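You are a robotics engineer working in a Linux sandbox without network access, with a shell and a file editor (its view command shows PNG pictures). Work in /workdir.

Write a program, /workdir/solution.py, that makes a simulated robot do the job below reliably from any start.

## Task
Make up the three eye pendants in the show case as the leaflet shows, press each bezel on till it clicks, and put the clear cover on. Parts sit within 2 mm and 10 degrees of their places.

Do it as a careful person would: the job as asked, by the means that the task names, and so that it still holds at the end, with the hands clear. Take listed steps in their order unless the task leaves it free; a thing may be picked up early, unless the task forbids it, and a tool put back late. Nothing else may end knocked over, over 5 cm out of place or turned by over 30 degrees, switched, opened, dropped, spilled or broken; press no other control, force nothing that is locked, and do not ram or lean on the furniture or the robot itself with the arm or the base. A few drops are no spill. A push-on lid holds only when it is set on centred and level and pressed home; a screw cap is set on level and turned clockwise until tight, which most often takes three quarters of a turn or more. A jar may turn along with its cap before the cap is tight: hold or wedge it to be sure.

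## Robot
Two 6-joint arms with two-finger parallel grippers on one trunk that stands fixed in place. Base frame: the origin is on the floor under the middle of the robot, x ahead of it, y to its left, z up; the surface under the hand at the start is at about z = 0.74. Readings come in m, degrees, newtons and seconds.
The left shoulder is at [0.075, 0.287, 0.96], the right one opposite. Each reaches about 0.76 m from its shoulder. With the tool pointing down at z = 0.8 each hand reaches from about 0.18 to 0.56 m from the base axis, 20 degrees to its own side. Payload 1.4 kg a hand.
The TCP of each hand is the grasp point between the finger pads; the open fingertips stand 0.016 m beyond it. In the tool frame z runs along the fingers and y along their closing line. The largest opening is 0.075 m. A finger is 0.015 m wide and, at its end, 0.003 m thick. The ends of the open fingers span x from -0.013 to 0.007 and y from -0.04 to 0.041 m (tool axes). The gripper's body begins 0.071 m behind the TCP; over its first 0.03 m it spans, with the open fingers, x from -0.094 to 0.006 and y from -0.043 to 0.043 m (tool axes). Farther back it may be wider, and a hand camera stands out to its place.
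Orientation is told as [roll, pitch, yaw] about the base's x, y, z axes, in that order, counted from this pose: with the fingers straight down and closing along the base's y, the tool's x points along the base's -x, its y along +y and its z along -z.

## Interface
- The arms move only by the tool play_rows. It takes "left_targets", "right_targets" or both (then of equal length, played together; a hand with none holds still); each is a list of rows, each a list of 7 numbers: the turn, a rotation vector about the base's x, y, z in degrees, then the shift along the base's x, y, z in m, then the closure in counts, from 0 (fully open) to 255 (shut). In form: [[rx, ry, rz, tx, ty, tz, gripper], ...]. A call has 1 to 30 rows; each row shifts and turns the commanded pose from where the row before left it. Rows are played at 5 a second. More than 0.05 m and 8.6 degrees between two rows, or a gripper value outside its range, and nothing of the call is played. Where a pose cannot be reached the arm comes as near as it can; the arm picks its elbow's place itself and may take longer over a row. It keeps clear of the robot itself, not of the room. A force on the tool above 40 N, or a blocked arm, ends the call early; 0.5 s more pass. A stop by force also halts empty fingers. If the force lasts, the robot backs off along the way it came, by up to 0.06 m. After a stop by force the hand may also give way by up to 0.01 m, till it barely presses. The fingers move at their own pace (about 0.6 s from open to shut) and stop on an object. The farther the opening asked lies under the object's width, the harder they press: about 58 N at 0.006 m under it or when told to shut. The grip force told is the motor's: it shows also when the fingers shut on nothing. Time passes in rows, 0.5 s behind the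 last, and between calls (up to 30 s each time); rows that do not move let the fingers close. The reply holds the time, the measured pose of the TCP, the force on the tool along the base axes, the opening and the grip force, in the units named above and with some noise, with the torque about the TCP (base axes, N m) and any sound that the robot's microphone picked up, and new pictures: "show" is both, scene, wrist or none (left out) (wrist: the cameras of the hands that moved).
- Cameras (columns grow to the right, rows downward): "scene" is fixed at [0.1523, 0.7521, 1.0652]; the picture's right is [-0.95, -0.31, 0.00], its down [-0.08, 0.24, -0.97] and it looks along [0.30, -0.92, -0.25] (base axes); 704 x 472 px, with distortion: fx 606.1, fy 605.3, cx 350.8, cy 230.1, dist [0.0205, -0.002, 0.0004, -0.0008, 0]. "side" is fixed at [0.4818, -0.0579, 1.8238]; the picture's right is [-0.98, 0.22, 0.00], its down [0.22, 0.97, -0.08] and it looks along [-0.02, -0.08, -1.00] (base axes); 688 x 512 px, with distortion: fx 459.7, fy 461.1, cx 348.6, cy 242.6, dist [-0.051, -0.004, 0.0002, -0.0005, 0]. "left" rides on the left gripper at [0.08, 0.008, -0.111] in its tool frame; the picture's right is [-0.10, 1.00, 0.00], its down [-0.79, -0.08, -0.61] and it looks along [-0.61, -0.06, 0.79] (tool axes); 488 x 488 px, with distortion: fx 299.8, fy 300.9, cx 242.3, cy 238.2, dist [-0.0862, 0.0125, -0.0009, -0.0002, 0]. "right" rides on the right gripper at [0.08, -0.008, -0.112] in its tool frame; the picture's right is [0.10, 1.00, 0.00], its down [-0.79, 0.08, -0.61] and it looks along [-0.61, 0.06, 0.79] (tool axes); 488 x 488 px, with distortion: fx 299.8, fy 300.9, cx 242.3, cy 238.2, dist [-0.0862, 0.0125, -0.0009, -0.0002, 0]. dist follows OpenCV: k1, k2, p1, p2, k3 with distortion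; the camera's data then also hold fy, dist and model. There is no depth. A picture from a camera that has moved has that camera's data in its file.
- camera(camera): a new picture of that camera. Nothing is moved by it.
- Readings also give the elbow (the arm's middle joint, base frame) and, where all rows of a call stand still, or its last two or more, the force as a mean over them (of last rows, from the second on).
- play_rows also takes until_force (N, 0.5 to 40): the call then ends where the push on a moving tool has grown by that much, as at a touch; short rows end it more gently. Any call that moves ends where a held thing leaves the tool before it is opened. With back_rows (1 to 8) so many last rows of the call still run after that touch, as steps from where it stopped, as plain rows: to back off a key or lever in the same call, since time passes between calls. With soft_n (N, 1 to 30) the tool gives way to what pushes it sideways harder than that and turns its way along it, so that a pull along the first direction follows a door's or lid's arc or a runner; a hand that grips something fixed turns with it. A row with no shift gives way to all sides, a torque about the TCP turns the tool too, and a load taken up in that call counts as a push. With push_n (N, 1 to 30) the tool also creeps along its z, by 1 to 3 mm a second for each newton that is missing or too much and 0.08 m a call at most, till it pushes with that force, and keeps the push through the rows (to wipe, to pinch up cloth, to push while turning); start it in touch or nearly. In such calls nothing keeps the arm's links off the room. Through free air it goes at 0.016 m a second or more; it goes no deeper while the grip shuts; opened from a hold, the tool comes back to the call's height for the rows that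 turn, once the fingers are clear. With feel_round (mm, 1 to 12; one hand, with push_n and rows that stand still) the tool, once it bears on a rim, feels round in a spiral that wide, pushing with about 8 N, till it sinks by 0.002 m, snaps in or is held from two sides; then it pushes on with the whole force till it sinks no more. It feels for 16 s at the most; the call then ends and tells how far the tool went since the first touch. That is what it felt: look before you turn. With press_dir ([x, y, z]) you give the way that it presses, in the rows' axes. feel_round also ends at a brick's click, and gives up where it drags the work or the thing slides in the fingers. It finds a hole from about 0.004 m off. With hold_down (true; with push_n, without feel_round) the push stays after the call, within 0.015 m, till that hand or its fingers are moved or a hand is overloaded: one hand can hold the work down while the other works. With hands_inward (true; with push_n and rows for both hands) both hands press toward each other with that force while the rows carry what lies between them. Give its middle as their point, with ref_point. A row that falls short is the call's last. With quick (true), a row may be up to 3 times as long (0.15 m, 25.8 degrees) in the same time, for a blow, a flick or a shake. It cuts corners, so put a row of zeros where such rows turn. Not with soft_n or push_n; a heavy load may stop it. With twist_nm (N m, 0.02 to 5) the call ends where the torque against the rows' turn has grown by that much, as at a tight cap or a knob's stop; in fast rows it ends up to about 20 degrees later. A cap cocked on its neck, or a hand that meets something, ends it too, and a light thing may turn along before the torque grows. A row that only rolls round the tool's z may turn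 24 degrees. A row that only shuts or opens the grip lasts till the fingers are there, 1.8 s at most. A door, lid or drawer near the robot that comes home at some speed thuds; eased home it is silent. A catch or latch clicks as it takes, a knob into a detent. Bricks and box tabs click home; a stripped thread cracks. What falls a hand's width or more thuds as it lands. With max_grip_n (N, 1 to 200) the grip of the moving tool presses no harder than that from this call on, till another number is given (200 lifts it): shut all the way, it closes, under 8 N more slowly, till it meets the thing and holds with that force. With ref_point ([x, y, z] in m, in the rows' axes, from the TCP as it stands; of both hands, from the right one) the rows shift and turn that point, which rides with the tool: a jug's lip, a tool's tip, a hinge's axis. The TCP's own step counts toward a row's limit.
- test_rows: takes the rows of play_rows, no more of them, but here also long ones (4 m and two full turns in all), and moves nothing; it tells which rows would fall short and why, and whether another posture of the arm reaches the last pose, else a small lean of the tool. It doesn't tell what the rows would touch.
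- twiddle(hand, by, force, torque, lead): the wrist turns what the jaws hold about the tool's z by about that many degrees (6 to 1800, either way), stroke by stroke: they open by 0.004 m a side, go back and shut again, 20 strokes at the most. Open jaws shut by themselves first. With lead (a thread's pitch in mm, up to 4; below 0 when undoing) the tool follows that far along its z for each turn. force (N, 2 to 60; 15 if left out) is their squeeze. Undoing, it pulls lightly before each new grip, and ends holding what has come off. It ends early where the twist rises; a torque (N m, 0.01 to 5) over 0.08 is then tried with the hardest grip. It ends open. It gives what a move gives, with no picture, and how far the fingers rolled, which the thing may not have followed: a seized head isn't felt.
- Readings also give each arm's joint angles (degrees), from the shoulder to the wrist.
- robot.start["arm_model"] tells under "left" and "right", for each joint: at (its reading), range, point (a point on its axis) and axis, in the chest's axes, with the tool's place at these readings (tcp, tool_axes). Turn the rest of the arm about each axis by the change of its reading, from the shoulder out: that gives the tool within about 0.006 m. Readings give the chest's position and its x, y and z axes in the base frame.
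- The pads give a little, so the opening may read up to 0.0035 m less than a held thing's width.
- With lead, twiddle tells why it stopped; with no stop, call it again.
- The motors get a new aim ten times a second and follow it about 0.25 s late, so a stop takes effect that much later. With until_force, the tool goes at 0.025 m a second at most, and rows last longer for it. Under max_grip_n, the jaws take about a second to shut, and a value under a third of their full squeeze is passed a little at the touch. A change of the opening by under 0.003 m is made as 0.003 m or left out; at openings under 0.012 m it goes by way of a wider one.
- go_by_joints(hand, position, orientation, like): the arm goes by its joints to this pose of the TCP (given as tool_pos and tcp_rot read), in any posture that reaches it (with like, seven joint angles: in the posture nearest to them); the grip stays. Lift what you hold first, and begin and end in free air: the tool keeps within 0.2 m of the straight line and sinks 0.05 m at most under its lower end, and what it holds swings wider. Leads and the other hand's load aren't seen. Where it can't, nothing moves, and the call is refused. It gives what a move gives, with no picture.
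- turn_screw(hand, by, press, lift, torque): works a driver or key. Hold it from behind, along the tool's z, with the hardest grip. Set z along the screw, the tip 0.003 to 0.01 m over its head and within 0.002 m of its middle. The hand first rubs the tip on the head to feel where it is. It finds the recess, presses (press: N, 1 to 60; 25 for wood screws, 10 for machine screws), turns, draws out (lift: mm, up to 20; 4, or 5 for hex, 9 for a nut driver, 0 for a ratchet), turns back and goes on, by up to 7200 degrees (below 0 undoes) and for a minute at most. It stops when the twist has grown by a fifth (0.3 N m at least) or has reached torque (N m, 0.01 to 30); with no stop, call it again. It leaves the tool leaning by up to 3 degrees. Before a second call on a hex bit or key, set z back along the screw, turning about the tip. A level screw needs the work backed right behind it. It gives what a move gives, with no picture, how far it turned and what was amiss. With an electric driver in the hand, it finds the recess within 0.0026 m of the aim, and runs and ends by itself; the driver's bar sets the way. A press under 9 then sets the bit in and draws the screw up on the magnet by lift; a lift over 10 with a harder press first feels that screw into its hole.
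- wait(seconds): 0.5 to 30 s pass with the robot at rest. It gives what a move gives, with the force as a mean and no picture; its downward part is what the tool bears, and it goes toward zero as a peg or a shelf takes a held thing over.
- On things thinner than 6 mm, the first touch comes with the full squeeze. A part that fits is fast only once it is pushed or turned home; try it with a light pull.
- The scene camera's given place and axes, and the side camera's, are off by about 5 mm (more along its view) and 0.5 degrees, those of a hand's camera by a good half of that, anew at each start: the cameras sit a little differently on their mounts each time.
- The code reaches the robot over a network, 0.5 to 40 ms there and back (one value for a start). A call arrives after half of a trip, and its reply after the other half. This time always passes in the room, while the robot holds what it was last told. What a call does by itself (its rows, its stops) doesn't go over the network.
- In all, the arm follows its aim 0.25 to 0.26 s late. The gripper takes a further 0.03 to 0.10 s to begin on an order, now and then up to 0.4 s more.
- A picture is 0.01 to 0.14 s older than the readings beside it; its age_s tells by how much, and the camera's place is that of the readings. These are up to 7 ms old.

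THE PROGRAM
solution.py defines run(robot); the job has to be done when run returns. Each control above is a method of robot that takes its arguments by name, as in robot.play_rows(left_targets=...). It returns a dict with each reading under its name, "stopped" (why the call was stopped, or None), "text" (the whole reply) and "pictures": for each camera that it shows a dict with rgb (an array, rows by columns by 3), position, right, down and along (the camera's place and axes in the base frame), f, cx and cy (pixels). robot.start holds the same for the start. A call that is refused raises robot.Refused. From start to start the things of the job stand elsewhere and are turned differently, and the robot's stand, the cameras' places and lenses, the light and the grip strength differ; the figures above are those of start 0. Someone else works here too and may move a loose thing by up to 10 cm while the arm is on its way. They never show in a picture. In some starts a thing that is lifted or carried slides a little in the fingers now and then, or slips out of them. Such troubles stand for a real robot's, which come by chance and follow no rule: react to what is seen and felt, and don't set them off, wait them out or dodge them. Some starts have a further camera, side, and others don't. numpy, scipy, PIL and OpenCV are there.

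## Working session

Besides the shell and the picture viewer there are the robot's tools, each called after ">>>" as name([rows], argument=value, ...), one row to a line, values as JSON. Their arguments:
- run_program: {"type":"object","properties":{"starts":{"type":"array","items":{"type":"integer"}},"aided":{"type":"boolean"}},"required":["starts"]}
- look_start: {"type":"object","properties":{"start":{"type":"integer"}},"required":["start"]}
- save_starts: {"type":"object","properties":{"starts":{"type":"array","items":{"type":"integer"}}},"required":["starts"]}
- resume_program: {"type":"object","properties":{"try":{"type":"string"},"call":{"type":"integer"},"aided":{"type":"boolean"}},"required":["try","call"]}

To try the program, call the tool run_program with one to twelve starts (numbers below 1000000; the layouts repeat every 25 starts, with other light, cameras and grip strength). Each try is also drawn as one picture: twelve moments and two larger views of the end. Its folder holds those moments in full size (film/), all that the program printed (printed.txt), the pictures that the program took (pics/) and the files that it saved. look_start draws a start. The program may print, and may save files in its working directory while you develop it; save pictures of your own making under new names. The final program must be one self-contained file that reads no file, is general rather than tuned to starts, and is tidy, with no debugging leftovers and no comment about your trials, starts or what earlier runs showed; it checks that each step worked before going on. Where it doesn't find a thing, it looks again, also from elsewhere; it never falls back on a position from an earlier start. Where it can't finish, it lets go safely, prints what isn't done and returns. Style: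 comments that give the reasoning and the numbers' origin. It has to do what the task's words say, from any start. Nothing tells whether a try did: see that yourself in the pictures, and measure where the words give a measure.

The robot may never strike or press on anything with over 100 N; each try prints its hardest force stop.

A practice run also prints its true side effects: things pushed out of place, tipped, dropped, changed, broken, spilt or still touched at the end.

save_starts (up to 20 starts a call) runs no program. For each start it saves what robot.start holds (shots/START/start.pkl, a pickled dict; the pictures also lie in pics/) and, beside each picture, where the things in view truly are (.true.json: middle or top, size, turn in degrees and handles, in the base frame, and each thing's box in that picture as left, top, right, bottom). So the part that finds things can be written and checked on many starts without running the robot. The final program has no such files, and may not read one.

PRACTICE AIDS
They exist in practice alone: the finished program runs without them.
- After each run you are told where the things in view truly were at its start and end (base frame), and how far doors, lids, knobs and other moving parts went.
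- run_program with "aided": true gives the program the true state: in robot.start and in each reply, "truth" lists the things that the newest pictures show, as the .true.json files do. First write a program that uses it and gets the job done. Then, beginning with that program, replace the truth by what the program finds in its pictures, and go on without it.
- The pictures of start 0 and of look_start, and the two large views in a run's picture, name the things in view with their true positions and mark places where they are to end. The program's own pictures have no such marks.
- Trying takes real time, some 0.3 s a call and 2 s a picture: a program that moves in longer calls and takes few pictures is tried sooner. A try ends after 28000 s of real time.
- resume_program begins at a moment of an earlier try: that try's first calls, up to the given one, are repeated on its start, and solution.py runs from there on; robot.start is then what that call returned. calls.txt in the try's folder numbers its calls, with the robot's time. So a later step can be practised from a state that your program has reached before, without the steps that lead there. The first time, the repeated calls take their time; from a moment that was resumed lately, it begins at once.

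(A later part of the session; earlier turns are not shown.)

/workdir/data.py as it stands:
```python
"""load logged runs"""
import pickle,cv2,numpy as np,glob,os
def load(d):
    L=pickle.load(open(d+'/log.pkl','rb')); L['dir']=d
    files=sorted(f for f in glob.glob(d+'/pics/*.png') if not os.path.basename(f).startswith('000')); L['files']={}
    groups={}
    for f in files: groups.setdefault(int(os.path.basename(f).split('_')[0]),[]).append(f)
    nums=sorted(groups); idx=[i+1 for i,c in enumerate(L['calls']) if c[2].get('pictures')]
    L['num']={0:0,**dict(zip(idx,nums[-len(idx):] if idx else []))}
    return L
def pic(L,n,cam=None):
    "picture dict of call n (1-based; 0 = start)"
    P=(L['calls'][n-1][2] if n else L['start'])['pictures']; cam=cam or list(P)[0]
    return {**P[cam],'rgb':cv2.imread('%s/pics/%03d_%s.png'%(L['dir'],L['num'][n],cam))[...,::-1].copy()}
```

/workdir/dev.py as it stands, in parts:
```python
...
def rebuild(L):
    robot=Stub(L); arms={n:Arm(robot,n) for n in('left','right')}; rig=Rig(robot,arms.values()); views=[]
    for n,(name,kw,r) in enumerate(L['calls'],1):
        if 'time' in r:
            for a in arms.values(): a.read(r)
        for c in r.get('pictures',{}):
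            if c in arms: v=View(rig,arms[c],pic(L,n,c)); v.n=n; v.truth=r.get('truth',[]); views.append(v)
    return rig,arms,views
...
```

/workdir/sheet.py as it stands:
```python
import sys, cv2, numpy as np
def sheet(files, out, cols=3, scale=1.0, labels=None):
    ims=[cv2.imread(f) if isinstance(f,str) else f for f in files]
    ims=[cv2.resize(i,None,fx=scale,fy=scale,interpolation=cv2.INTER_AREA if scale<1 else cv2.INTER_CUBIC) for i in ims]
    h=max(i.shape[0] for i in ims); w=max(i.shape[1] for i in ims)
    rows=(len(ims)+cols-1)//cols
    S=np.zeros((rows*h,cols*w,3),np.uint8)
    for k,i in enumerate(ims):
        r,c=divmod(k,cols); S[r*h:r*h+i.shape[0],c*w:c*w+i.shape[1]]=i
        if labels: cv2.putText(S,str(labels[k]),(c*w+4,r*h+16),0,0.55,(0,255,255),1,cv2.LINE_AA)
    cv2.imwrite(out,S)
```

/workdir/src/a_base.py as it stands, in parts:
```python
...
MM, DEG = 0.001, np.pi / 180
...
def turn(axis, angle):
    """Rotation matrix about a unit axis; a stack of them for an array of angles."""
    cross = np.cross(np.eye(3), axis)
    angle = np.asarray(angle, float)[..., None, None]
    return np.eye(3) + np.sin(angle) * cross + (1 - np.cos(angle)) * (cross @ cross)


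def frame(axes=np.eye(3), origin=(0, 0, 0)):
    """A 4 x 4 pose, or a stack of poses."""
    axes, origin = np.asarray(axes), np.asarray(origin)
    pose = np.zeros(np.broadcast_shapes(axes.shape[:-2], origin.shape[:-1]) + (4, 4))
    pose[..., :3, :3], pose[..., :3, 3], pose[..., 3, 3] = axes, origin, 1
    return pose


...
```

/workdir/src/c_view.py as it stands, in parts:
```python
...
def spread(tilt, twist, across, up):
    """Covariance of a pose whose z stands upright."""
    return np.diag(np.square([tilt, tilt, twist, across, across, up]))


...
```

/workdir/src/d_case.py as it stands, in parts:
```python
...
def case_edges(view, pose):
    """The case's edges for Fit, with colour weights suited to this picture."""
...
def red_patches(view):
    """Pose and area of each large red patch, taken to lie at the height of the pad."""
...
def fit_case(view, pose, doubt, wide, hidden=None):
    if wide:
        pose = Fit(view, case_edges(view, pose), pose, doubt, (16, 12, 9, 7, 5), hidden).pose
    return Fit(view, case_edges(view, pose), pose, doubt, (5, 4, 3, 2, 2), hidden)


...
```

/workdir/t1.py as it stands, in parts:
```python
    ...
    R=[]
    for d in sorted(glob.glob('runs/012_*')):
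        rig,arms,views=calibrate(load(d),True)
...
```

View /workdir/tmp/a.png

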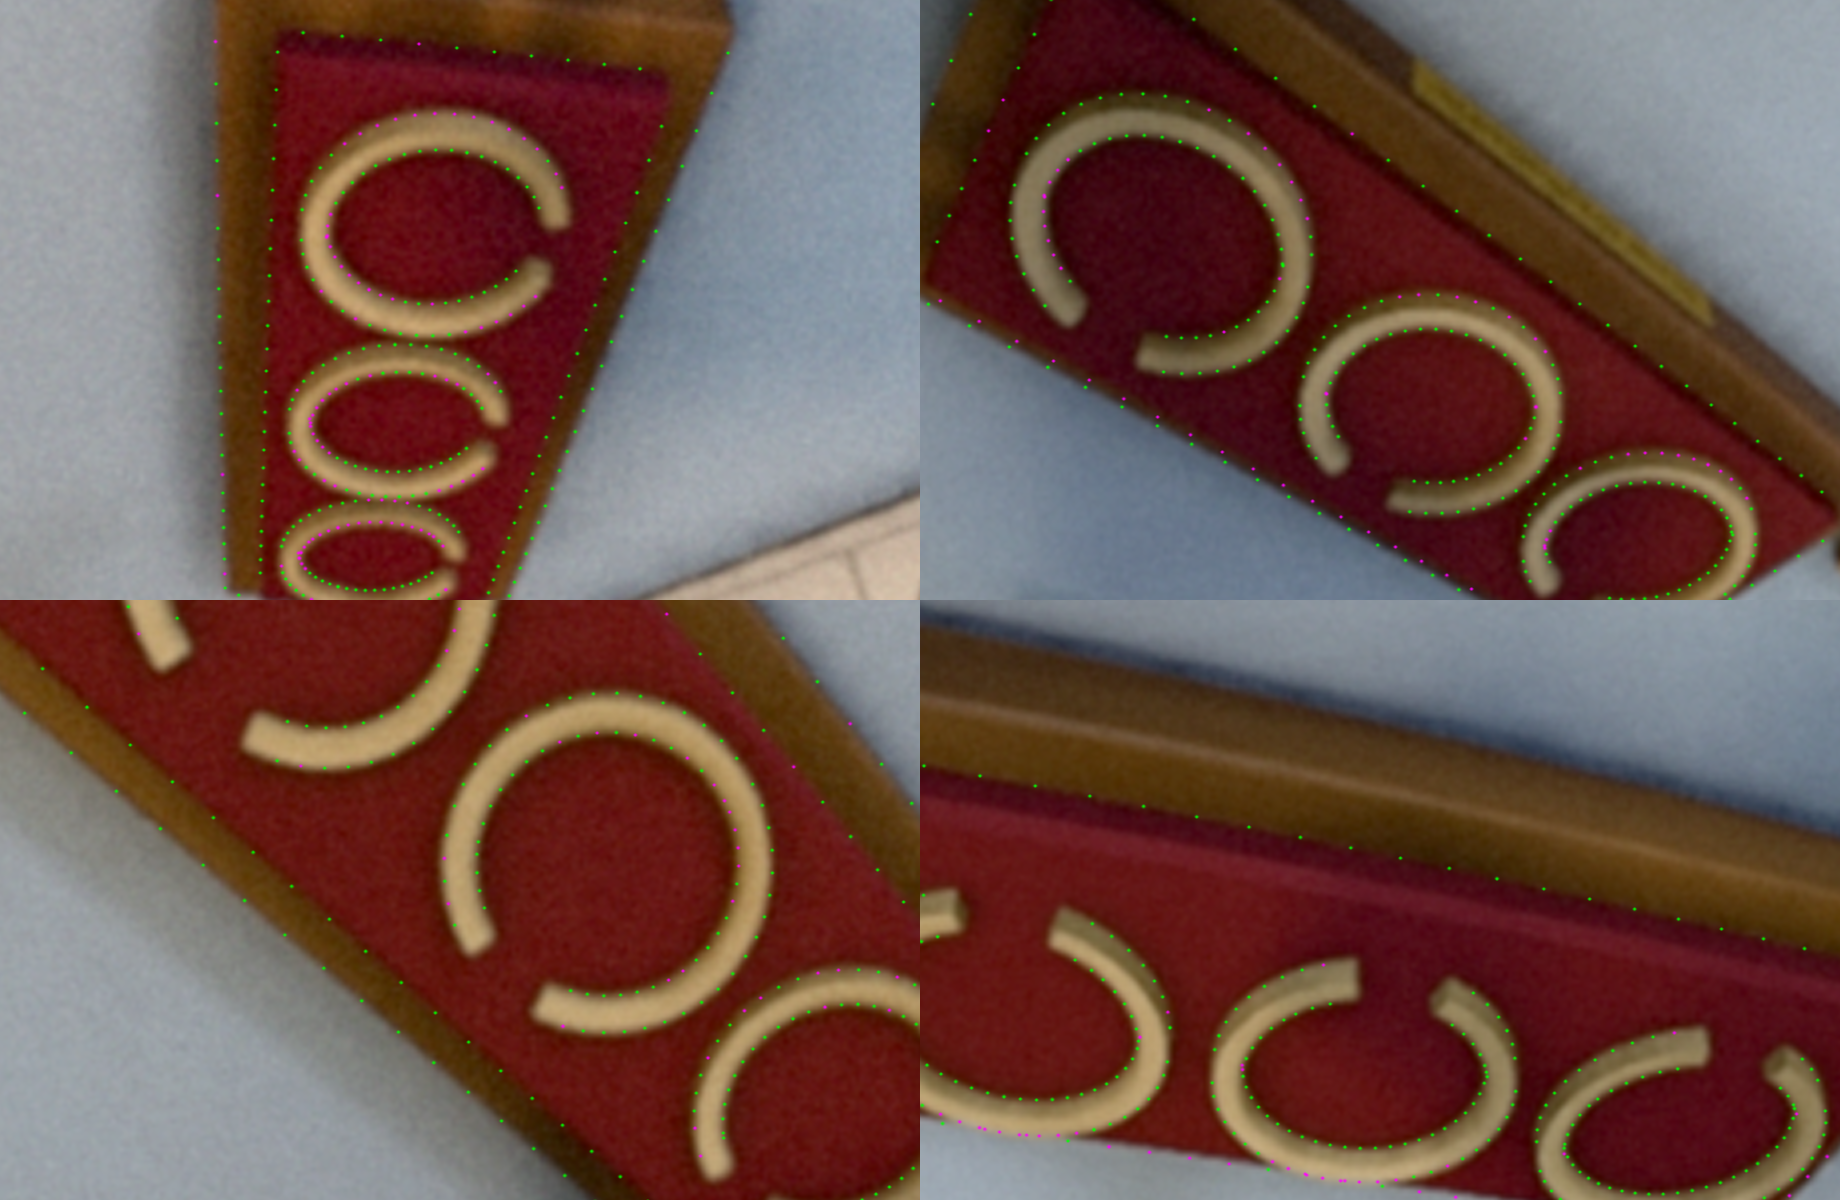

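```bash
cd /workdir && cat > t3.py <<'E'
from dev import *
import dev
# collect views with fits
cache='tmp/caseviews.pkl'
V=[]
for d in sorted(glob.glob('runs/012_*')):
    L=load(d); rig,arms,views=rebuild(L)
    for v in views[6:9]+views[15:18]:
        fs=[fit_case(v,p@frame(turn(Z,fl)),spread(4*DEG,8*DEG,.015,.01),True) for p in red_patches(v) for fl in(0,np.pi)]
        f=max(fs,key=lambda f:f.share) if fs else None
        if f and f.share>.6: v.f0=f; v.key=(d[-2:],v.arm.name[0]); v.raw=v.image.copy(); V.append(v)
print(len(V))
for gam in(1,1.5,2.2):
  for k2 in(1,1.4,2,4):
    out={}; allr=[]
    for v in V:
        v.image=np.maximum(v.raw,0)**gam; e0=case_edges(v,v.f0.pose)
        def ed(eye):
            p,l,c=e0(eye); c=c.copy(); c[:240,1]*=k2; c[:240]/=k2; return p,l,c
        f=Fit(v,ed,v.f0.pose,spread(4*DEG,8*DEG,.015,.01),(3,2,2),faint=.01); pix,used,miss,sight=f.trace
        sg=np.tile(np.repeat([1,-1],40),3); u=used[:240]; m=miss[:240]*sg; b=np.median(m[u])
        out.setdefault(v.key,[]).append(b); allr.append(1.48*np.median(np.abs(m[u]-b)))
    B=np.array([np.mean(x) for x in out.values()]); print(gam,k2,'bleed mean %.2f sd %.2f'%(B.mean(),B.std()),'scatter %.2f max %.2f'%(np.mean(allr),np.max(allr)))
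E
python t3.py
```

```text
58
1 1 bleed mean 0.17 sd 0.19 scatter 0.24 max 0.47
1 1.4 bleed mean 0.02 sd 0.15 scatter 0.21 max 0.34
1 2 bleed mean -0.03 sd 0.13 scatter 0.22 max 0.35
1 4 bleed mean -0.07 sd 0.11 scatter 0.22 max 0.38
1.5 1 bleed mean -0.46 sd 0.11 scatter 0.36 max 0.88
1.5 1.4 bleed mean -0.38 sd 0.06 scatter 0.28 max 0.42
1.5 2 bleed mean -0.35 sd 0.05 scatter 0.27 max 0.38
1.5 4 bleed mean -0.33 sd 0.05 scatter 0.28 max 0.38
2.2 1 bleed mean -0.44 sd 0.32 scatter 0.93 max 1.24
2.2 1.4 bleed mean -0.66 sd 0.08 scatter 0.62 max 0.95
2.2 2 bleed mean -0.59 sd 0.06 scatter 0.49 max 0.75
2.2 4 bleed mean -0.53 sd 0.06 scatter 0.42 max 0.74
```

```bash
cd /workdir; ls; wc -l src/*
```

```text
an1.py
an2.py
an3.py
an4.py
an5.py
an7.py
casebundle.py
casefit.py
casetool.py
data.py
dev.py
dev_log.py
e1.py
e2.py
e3.py
e4.py
e5.py
e6.py
e7.py
e8.py
explib.py
kin.py
mock.py
pics
reach.py
runs
sheet.py
shots
solution.py
src
start0
t1.py
t2.py
t3.py
tmp
vis.py
  124 src/a_base.py
  127 src/b_arm.py
  273 src/c_view.py
   93 src/d_case.py
  617 total
```

```bash
cd /workdir; cat src/a_base.py src/b_arm.py
```

```text
"""Make up three eye pendants in the show case and put its cover on."""
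import cv2
import numpy as np
from scipy.spatial.transform import Rotation

MM, DEG = 0.001, np.pi / 180
TABLE = 0.74
X, Y, Z = np.eye(3)


class Trouble(Exception):
    """A step did not come off; the message says what was seen or felt."""


# ---------------------------------------------------------------- geometry

def turn(axis, angle):
    """Rotation matrix about a unit axis; a stack of them for an array of angles."""
    cross = np.cross(np.eye(3), axis)
    angle = np.asarray(angle, float)[..., None, None]
    return np.eye(3) + np.sin(angle) * cross + (1 - np.cos(angle)) * (cross @ cross)


def frame(axes=np.eye(3), origin=(0, 0, 0)):
    """A 4 x 4 pose, or a stack of poses."""
    axes, origin = np.asarray(axes), np.asarray(origin)
    pose = np.zeros(np.broadcast_shapes(axes.shape[:-2], origin.shape[:-1]) + (4, 4))
    pose[..., :3, :3], pose[..., :3, 3], pose[..., 3, 3] = axes, origin, 1
    return pose


def small(twist):
    """The pose that turns by twist[:3] and shifts by twist[3:]."""
    return frame(cv2.Rodrigues(np.array(twist[:3], float))[0], twist[3:])


def twist_of(pose):
    return np.r_[Rotation.from_matrix(pose[:3, :3]).as_rotvec(), pose[:3, 3]]


def carry(pose, points):
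    return np.asarray(points) @ pose[:3, :3].T + pose[:3, 3]


def wrap(angle, period=2 * np.pi):
    return (angle + period / 2) % period - period / 2


def heading(vector):
    return np.arctan2(vector[..., 1], vector[..., 0])


def level(angle):
    """The level unit vector with this heading."""
    return np.stack([np.cos(angle), np.sin(angle), np.zeros_like(angle)], -1)


def hand_axes(yaw, lean):
    """Tool axes with a level closing line and the fingers leaning out along the heading yaw."""
    return turn(Z, yaw) @ turn(Y, np.pi - np.asarray(lean))


inv, norm = np.linalg.inv, np.linalg.norm

# ---------------------------------------------------------------- the arm's links

# Link lengths and ranges are those of robot.start["arm_model"].
SHOULDER = np.array([0.06, 0.3, 0.9598])
JOINT_AXES = [Z, Y, Y, Y, X, Z]
LINKS = np.array([[0.02, 0, 0], [0, 0, 0.264], [-0.0602, 0, 0.245], [0, 0, 0.074],
                  [0, 0, 0], [0.044, 0, 0.1662]])
# The ranges are cut short by the few degrees that friction and a press add to a motor's aim.
LOWEST = np.array([-100, -30, 27, -78, -75, -110]) * DEG
HIGHEST = np.array([100, 110, 165, 82, 75, 110]) * DEG


def link_frames(side, q):
    """The frame behind each of the six joints, and the tool's."""
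    axes, origin, frames = np.eye(3), SHOULDER * [1, side, 1], []
    for axis, angle, link in zip(JOINT_AXES, q, LINKS):
        axes = axes @ turn(axis, angle)
        frames.append(frame(axes, origin))
        origin = origin + axes @ link
    return frames + [frame(axes, origin)]


def tool_pose(side, q):
    return link_frames(side, q)[-1]


def jacobian(side, q, point=(0, 0, 0)):
    """Turn and shift of a point of the tool for a unit turn of each joint (base axes)."""
    *frames, tool = link_frames(side, q)
    axes = np.array([f[:3, :3] @ axis for f, axis in zip(frames, JOINT_AXES)])
    levers = carry(tool, point) - np.array([f[:3, 3] for f in frames])
    return np.vstack([axes.T, np.cross(axes, levers).T])


def solve_joints(side, pose):
    """Joint angles for a tool pose or a stack of them.

    A pose too far away gives the nearest one, with the elbow just outside its range.
    """
    axes = pose[..., :3, :3]
    wrist = pose[..., :3, 3] - axes @ LINKS[5] - SHOULDER * [1, side, 1]
    swing = heading(wrist)
    axes = turn(Z, -swing) @ axes
    tilt = -np.arcsin(np.clip(axes[..., 1, 2], -1, 1))
    pitch = np.arctan2(axes[..., 0, 2], axes[..., 2, 2]) % (2 * np.pi)
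    roll = heading((turn(X, -tilt) @ turn(Y, -pitch) @ axes)[..., 0])
    out = norm(wrist[..., :2], axis=-1) - LINKS[0, 0] - LINKS[3, 2] * np.sin(pitch)
    up = wrist[..., 2] - LINKS[3, 2] * np.cos(pitch)
    upper, fore = LINKS[1, 2], norm(LINKS[2])
    cosine = (out**2 + up**2 - upper**2 - fore**2) / (2 * upper * fore)
    bend = np.arccos(np.clip(cosine, -1, np.cos(13 * DEG)))
    lift = np.arctan2(out, up) - np.arctan2(fore * np.sin(bend), upper + fore * np.cos(bend))
    elbow = bend + np.arctan2(-LINKS[2, 0], LINKS[2, 2])
    return np.stack([swing, lift, elbow, pitch - lift - elbow, tilt, roll], -1)


def in_range(q):
    return ((q >= LOWEST) & (q <= HIGHEST)).all(-1)


# ---------------------------------------------------------------- moving an arm

# A joint comes to rest short of its aim by about this much, whichever way it went.
FRICTION = np.array([0.35, 0.9, 0.45, 0.4, 0.42, 0.45]) * DEG
# Torque for a radian between aim and joint, from pressing the fingertips on the table.
STIFFNESS = np.array([80, 76, 80, 19, 15, 12.])
WIDEST = 0.075
# The fingertips' corner on the camera's side (tool frame): their lowest point when they lean out.
TIP = np.array([0.006, 0, 0.016])


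def hand_outline(opening):
    """Points on the outside of the fingers, the gripper's body and the camera (tool frame)."""
    points = []
    for up in np.array([0, 4, 9, 16, 25, 36, 50, 67]) * MM:
        # A finger is a wedge: 10 mm by 3 mm at its end, and wider on the side away from the camera.
        for x in np.linspace(TIP[0], -0.004 - 0.95 * up - 6 * up**2, 3 + int(up / 0.012)):
            for y in (opening / 2, opening / 2 + 0.003 + 0.3 * up):
                points += [(x, y, TIP[2] - up), (x, -y, TIP[2] - up)]
    for x, z in ((0.097, -0.098), (0.111, -0.116), (0.063, -0.124)):
        points += [(x, y, z) for y in (-0.03, -0.01, 0.01, 0.03)]
    return np.array(points)


class Arm:
    """One arm, steered joint by joint.

    Friction holds each joint anywhere within a band round its aim. So the aims are kept as joint
    angles, each is set beyond its goal by the friction, and the rows are worked out from them.
    """

    def __init__(self, robot, name):
        self.robot, self.name = robot, name
        self.side = 1 if name == "left" else -1
        self.closure = 0
        self.read(robot.start)
        self.aim = self.q.copy()
        self.sag = np.zeros(6)      # middle of the friction band, learnt from each move's end
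        self.heard = ""

    def read(self, reply):
        """Take in a reply. Joint angles and tool pose are both rounded; together they are finer."""
        def told(what):
            return np.array(reply[f"{self.name}_{what}"], float)

        mirror = np.where([1, 0, 0, 0, 1, 1], -self.side, 1)
        q = (np.delete(told("joint angles"), 2) - [0, 0, 0, 0, 90, 0]) * DEG * mirror
        axes = Rotation.from_euler("xyz", told("tcp_rot"), degrees=True).as_matrix() @ turn(Y, np.pi)
        own = tool_pose(self.side, q)
        miss = np.r_[twist_of(frame(axes) @ inv(own))[:3], told("tool_pos") - own[:3, 3]]
        weight = 1 / np.repeat([0.06 * DEG, 0.1 * MM, 0.035 * DEG], [3, 3, 6])
        system = np.vstack([jacobian(self.side, q), np.eye(6)]) * weight[:, None]
        self.q = q + np.linalg.lstsq(system, np.r_[miss, np.zeros(6)] * weight, rcond=None)[0]
        self.force, self.moment = told("wrist_force"), told("moment")
        self.opening, self.squeeze = float(told("gripper_width")), float(told("grasp_force"))

    def rows_to(self, aim):
        """Rows that take the aim there on a straight line in joint space, within a row's limits."""
        for count in range(1, 200):
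            poses = [tool_pose(self.side, q) for q in np.linspace(self.aim, aim, count + 1)]
            rows = np.array([[*twist_of(b @ inv(a))[:3] / DEG, *(b - a)[:3, 3], self.closure]
                             for a, b in zip(poses, poses[1:])])
            if norm(rows[:, :3], axis=1).max() < 8 and norm(rows[:, 3:6], axis=1).max() < 0.04:
                break
        self.aim = np.array(aim)
        return rows.tolist()

    def play(self, aims, **options):
        rows = [row for aim in aims for row in self.rows_to(aim)]
        self.heard = ""
        for first in range(0, len(rows), 30):
            reply = self.robot.play_rows(**{f"{self.name}_targets": rows[first:first + 30]}, **options)
            self.read(reply)
            self.heard += reply["text"]
            if reply["stopped"] or "out of reach" in reply["text"]:
                # The rest of the rows is lost, so the aim is taken from what the motors bear.
                load = jacobian(self.side, self.q).T @ np.r_[self.moment, self.force]
                self.aim, self.sag = self.q - load / STIFFNESS, np.zeros(6)
                raise Trouble(f"the {self.name} arm was stopped: {reply['stopped'] or 'out of reach'}")

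    def follow(self, path):
        """Go through these joint angles in free air, and rest in the middle of the friction band."""
        path = np.array([self.q, *path])
        way = np.clip(np.diff(path, axis=0) / (0.3 * DEG), -1, 1)
        aims = path[1:] + self.sag + way * FRICTION
        self.play([*aims, aims[-1], path[-1] + self.sag])
        self.sag += 0.6 * np.clip(path[-1] - self.q, -DEG, DEG) * np.abs(way[-1])

    def raised(self, q, height):
        """The posture with the tool this much higher, or the nearest that the joints allow."""
        pose = frame(origin=height * Z) @ tool_pose(self.side, q)
        return np.clip(solve_joints(self.side, pose), LOWEST, HIGHEST)

    def lowest(self, q):
        return carry(tool_pose(self.side, q), hand_outline(self.opening))[:, 2].min()

    def upward(self, q, floor):
        """A path straight up from a posture till all of the hand is above the floor."""
        short = floor - self.lowest(q)
        steps = int(np.ceil(short / 0.02))
        return [self.raised(q, short * (k + 1) / steps) for k in range(steps)]

    def travel(self, goal, floor=TABLE + 0.085):
        """Up, across and down to a posture. The default floor clears the cover's knob by 3 cm."""
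        up, down = self.upward(self.q, floor), self.upward(goal, floor)
        start, end = (up or [self.q])[-1], (down or [goal])[-1]
        across = np.linspace(start, end, int(np.abs(end - start).max() / (6 * DEG)) + 2)[1:]
        for q in across[:-1]:
            while self.lowest(q) < floor - 0.01:
                q[1] -= 0.5 * DEG
        self.follow([*up, *across, *down[-2::-1], *([goal] if down else [])])

    def posture(self, bearing, reach, height, lean):
        """Joint angles with the tool this far out; a positive bearing is toward the other arm."""
        yaw = -self.side * bearing
        origin = SHOULDER * [1, self.side, 0] + reach * level(yaw) + height * Z
        return np.clip(solve_joints(self.side, frame(hand_axes(yaw, lean), origin)), LOWEST, HIGHEST)

    def park(self):
        """Out of the other arm's way."""
        self.travel(self.posture(-12 * DEG, 0.26, 0.97, 0))

    def grip(self, opening, force=None):
        self.closure = int(round(np.clip(255 * (1 - opening / WIDEST), 0, 255)))
        self.play([self.aim], **({"max_grip_n": force} if force else {}))
```

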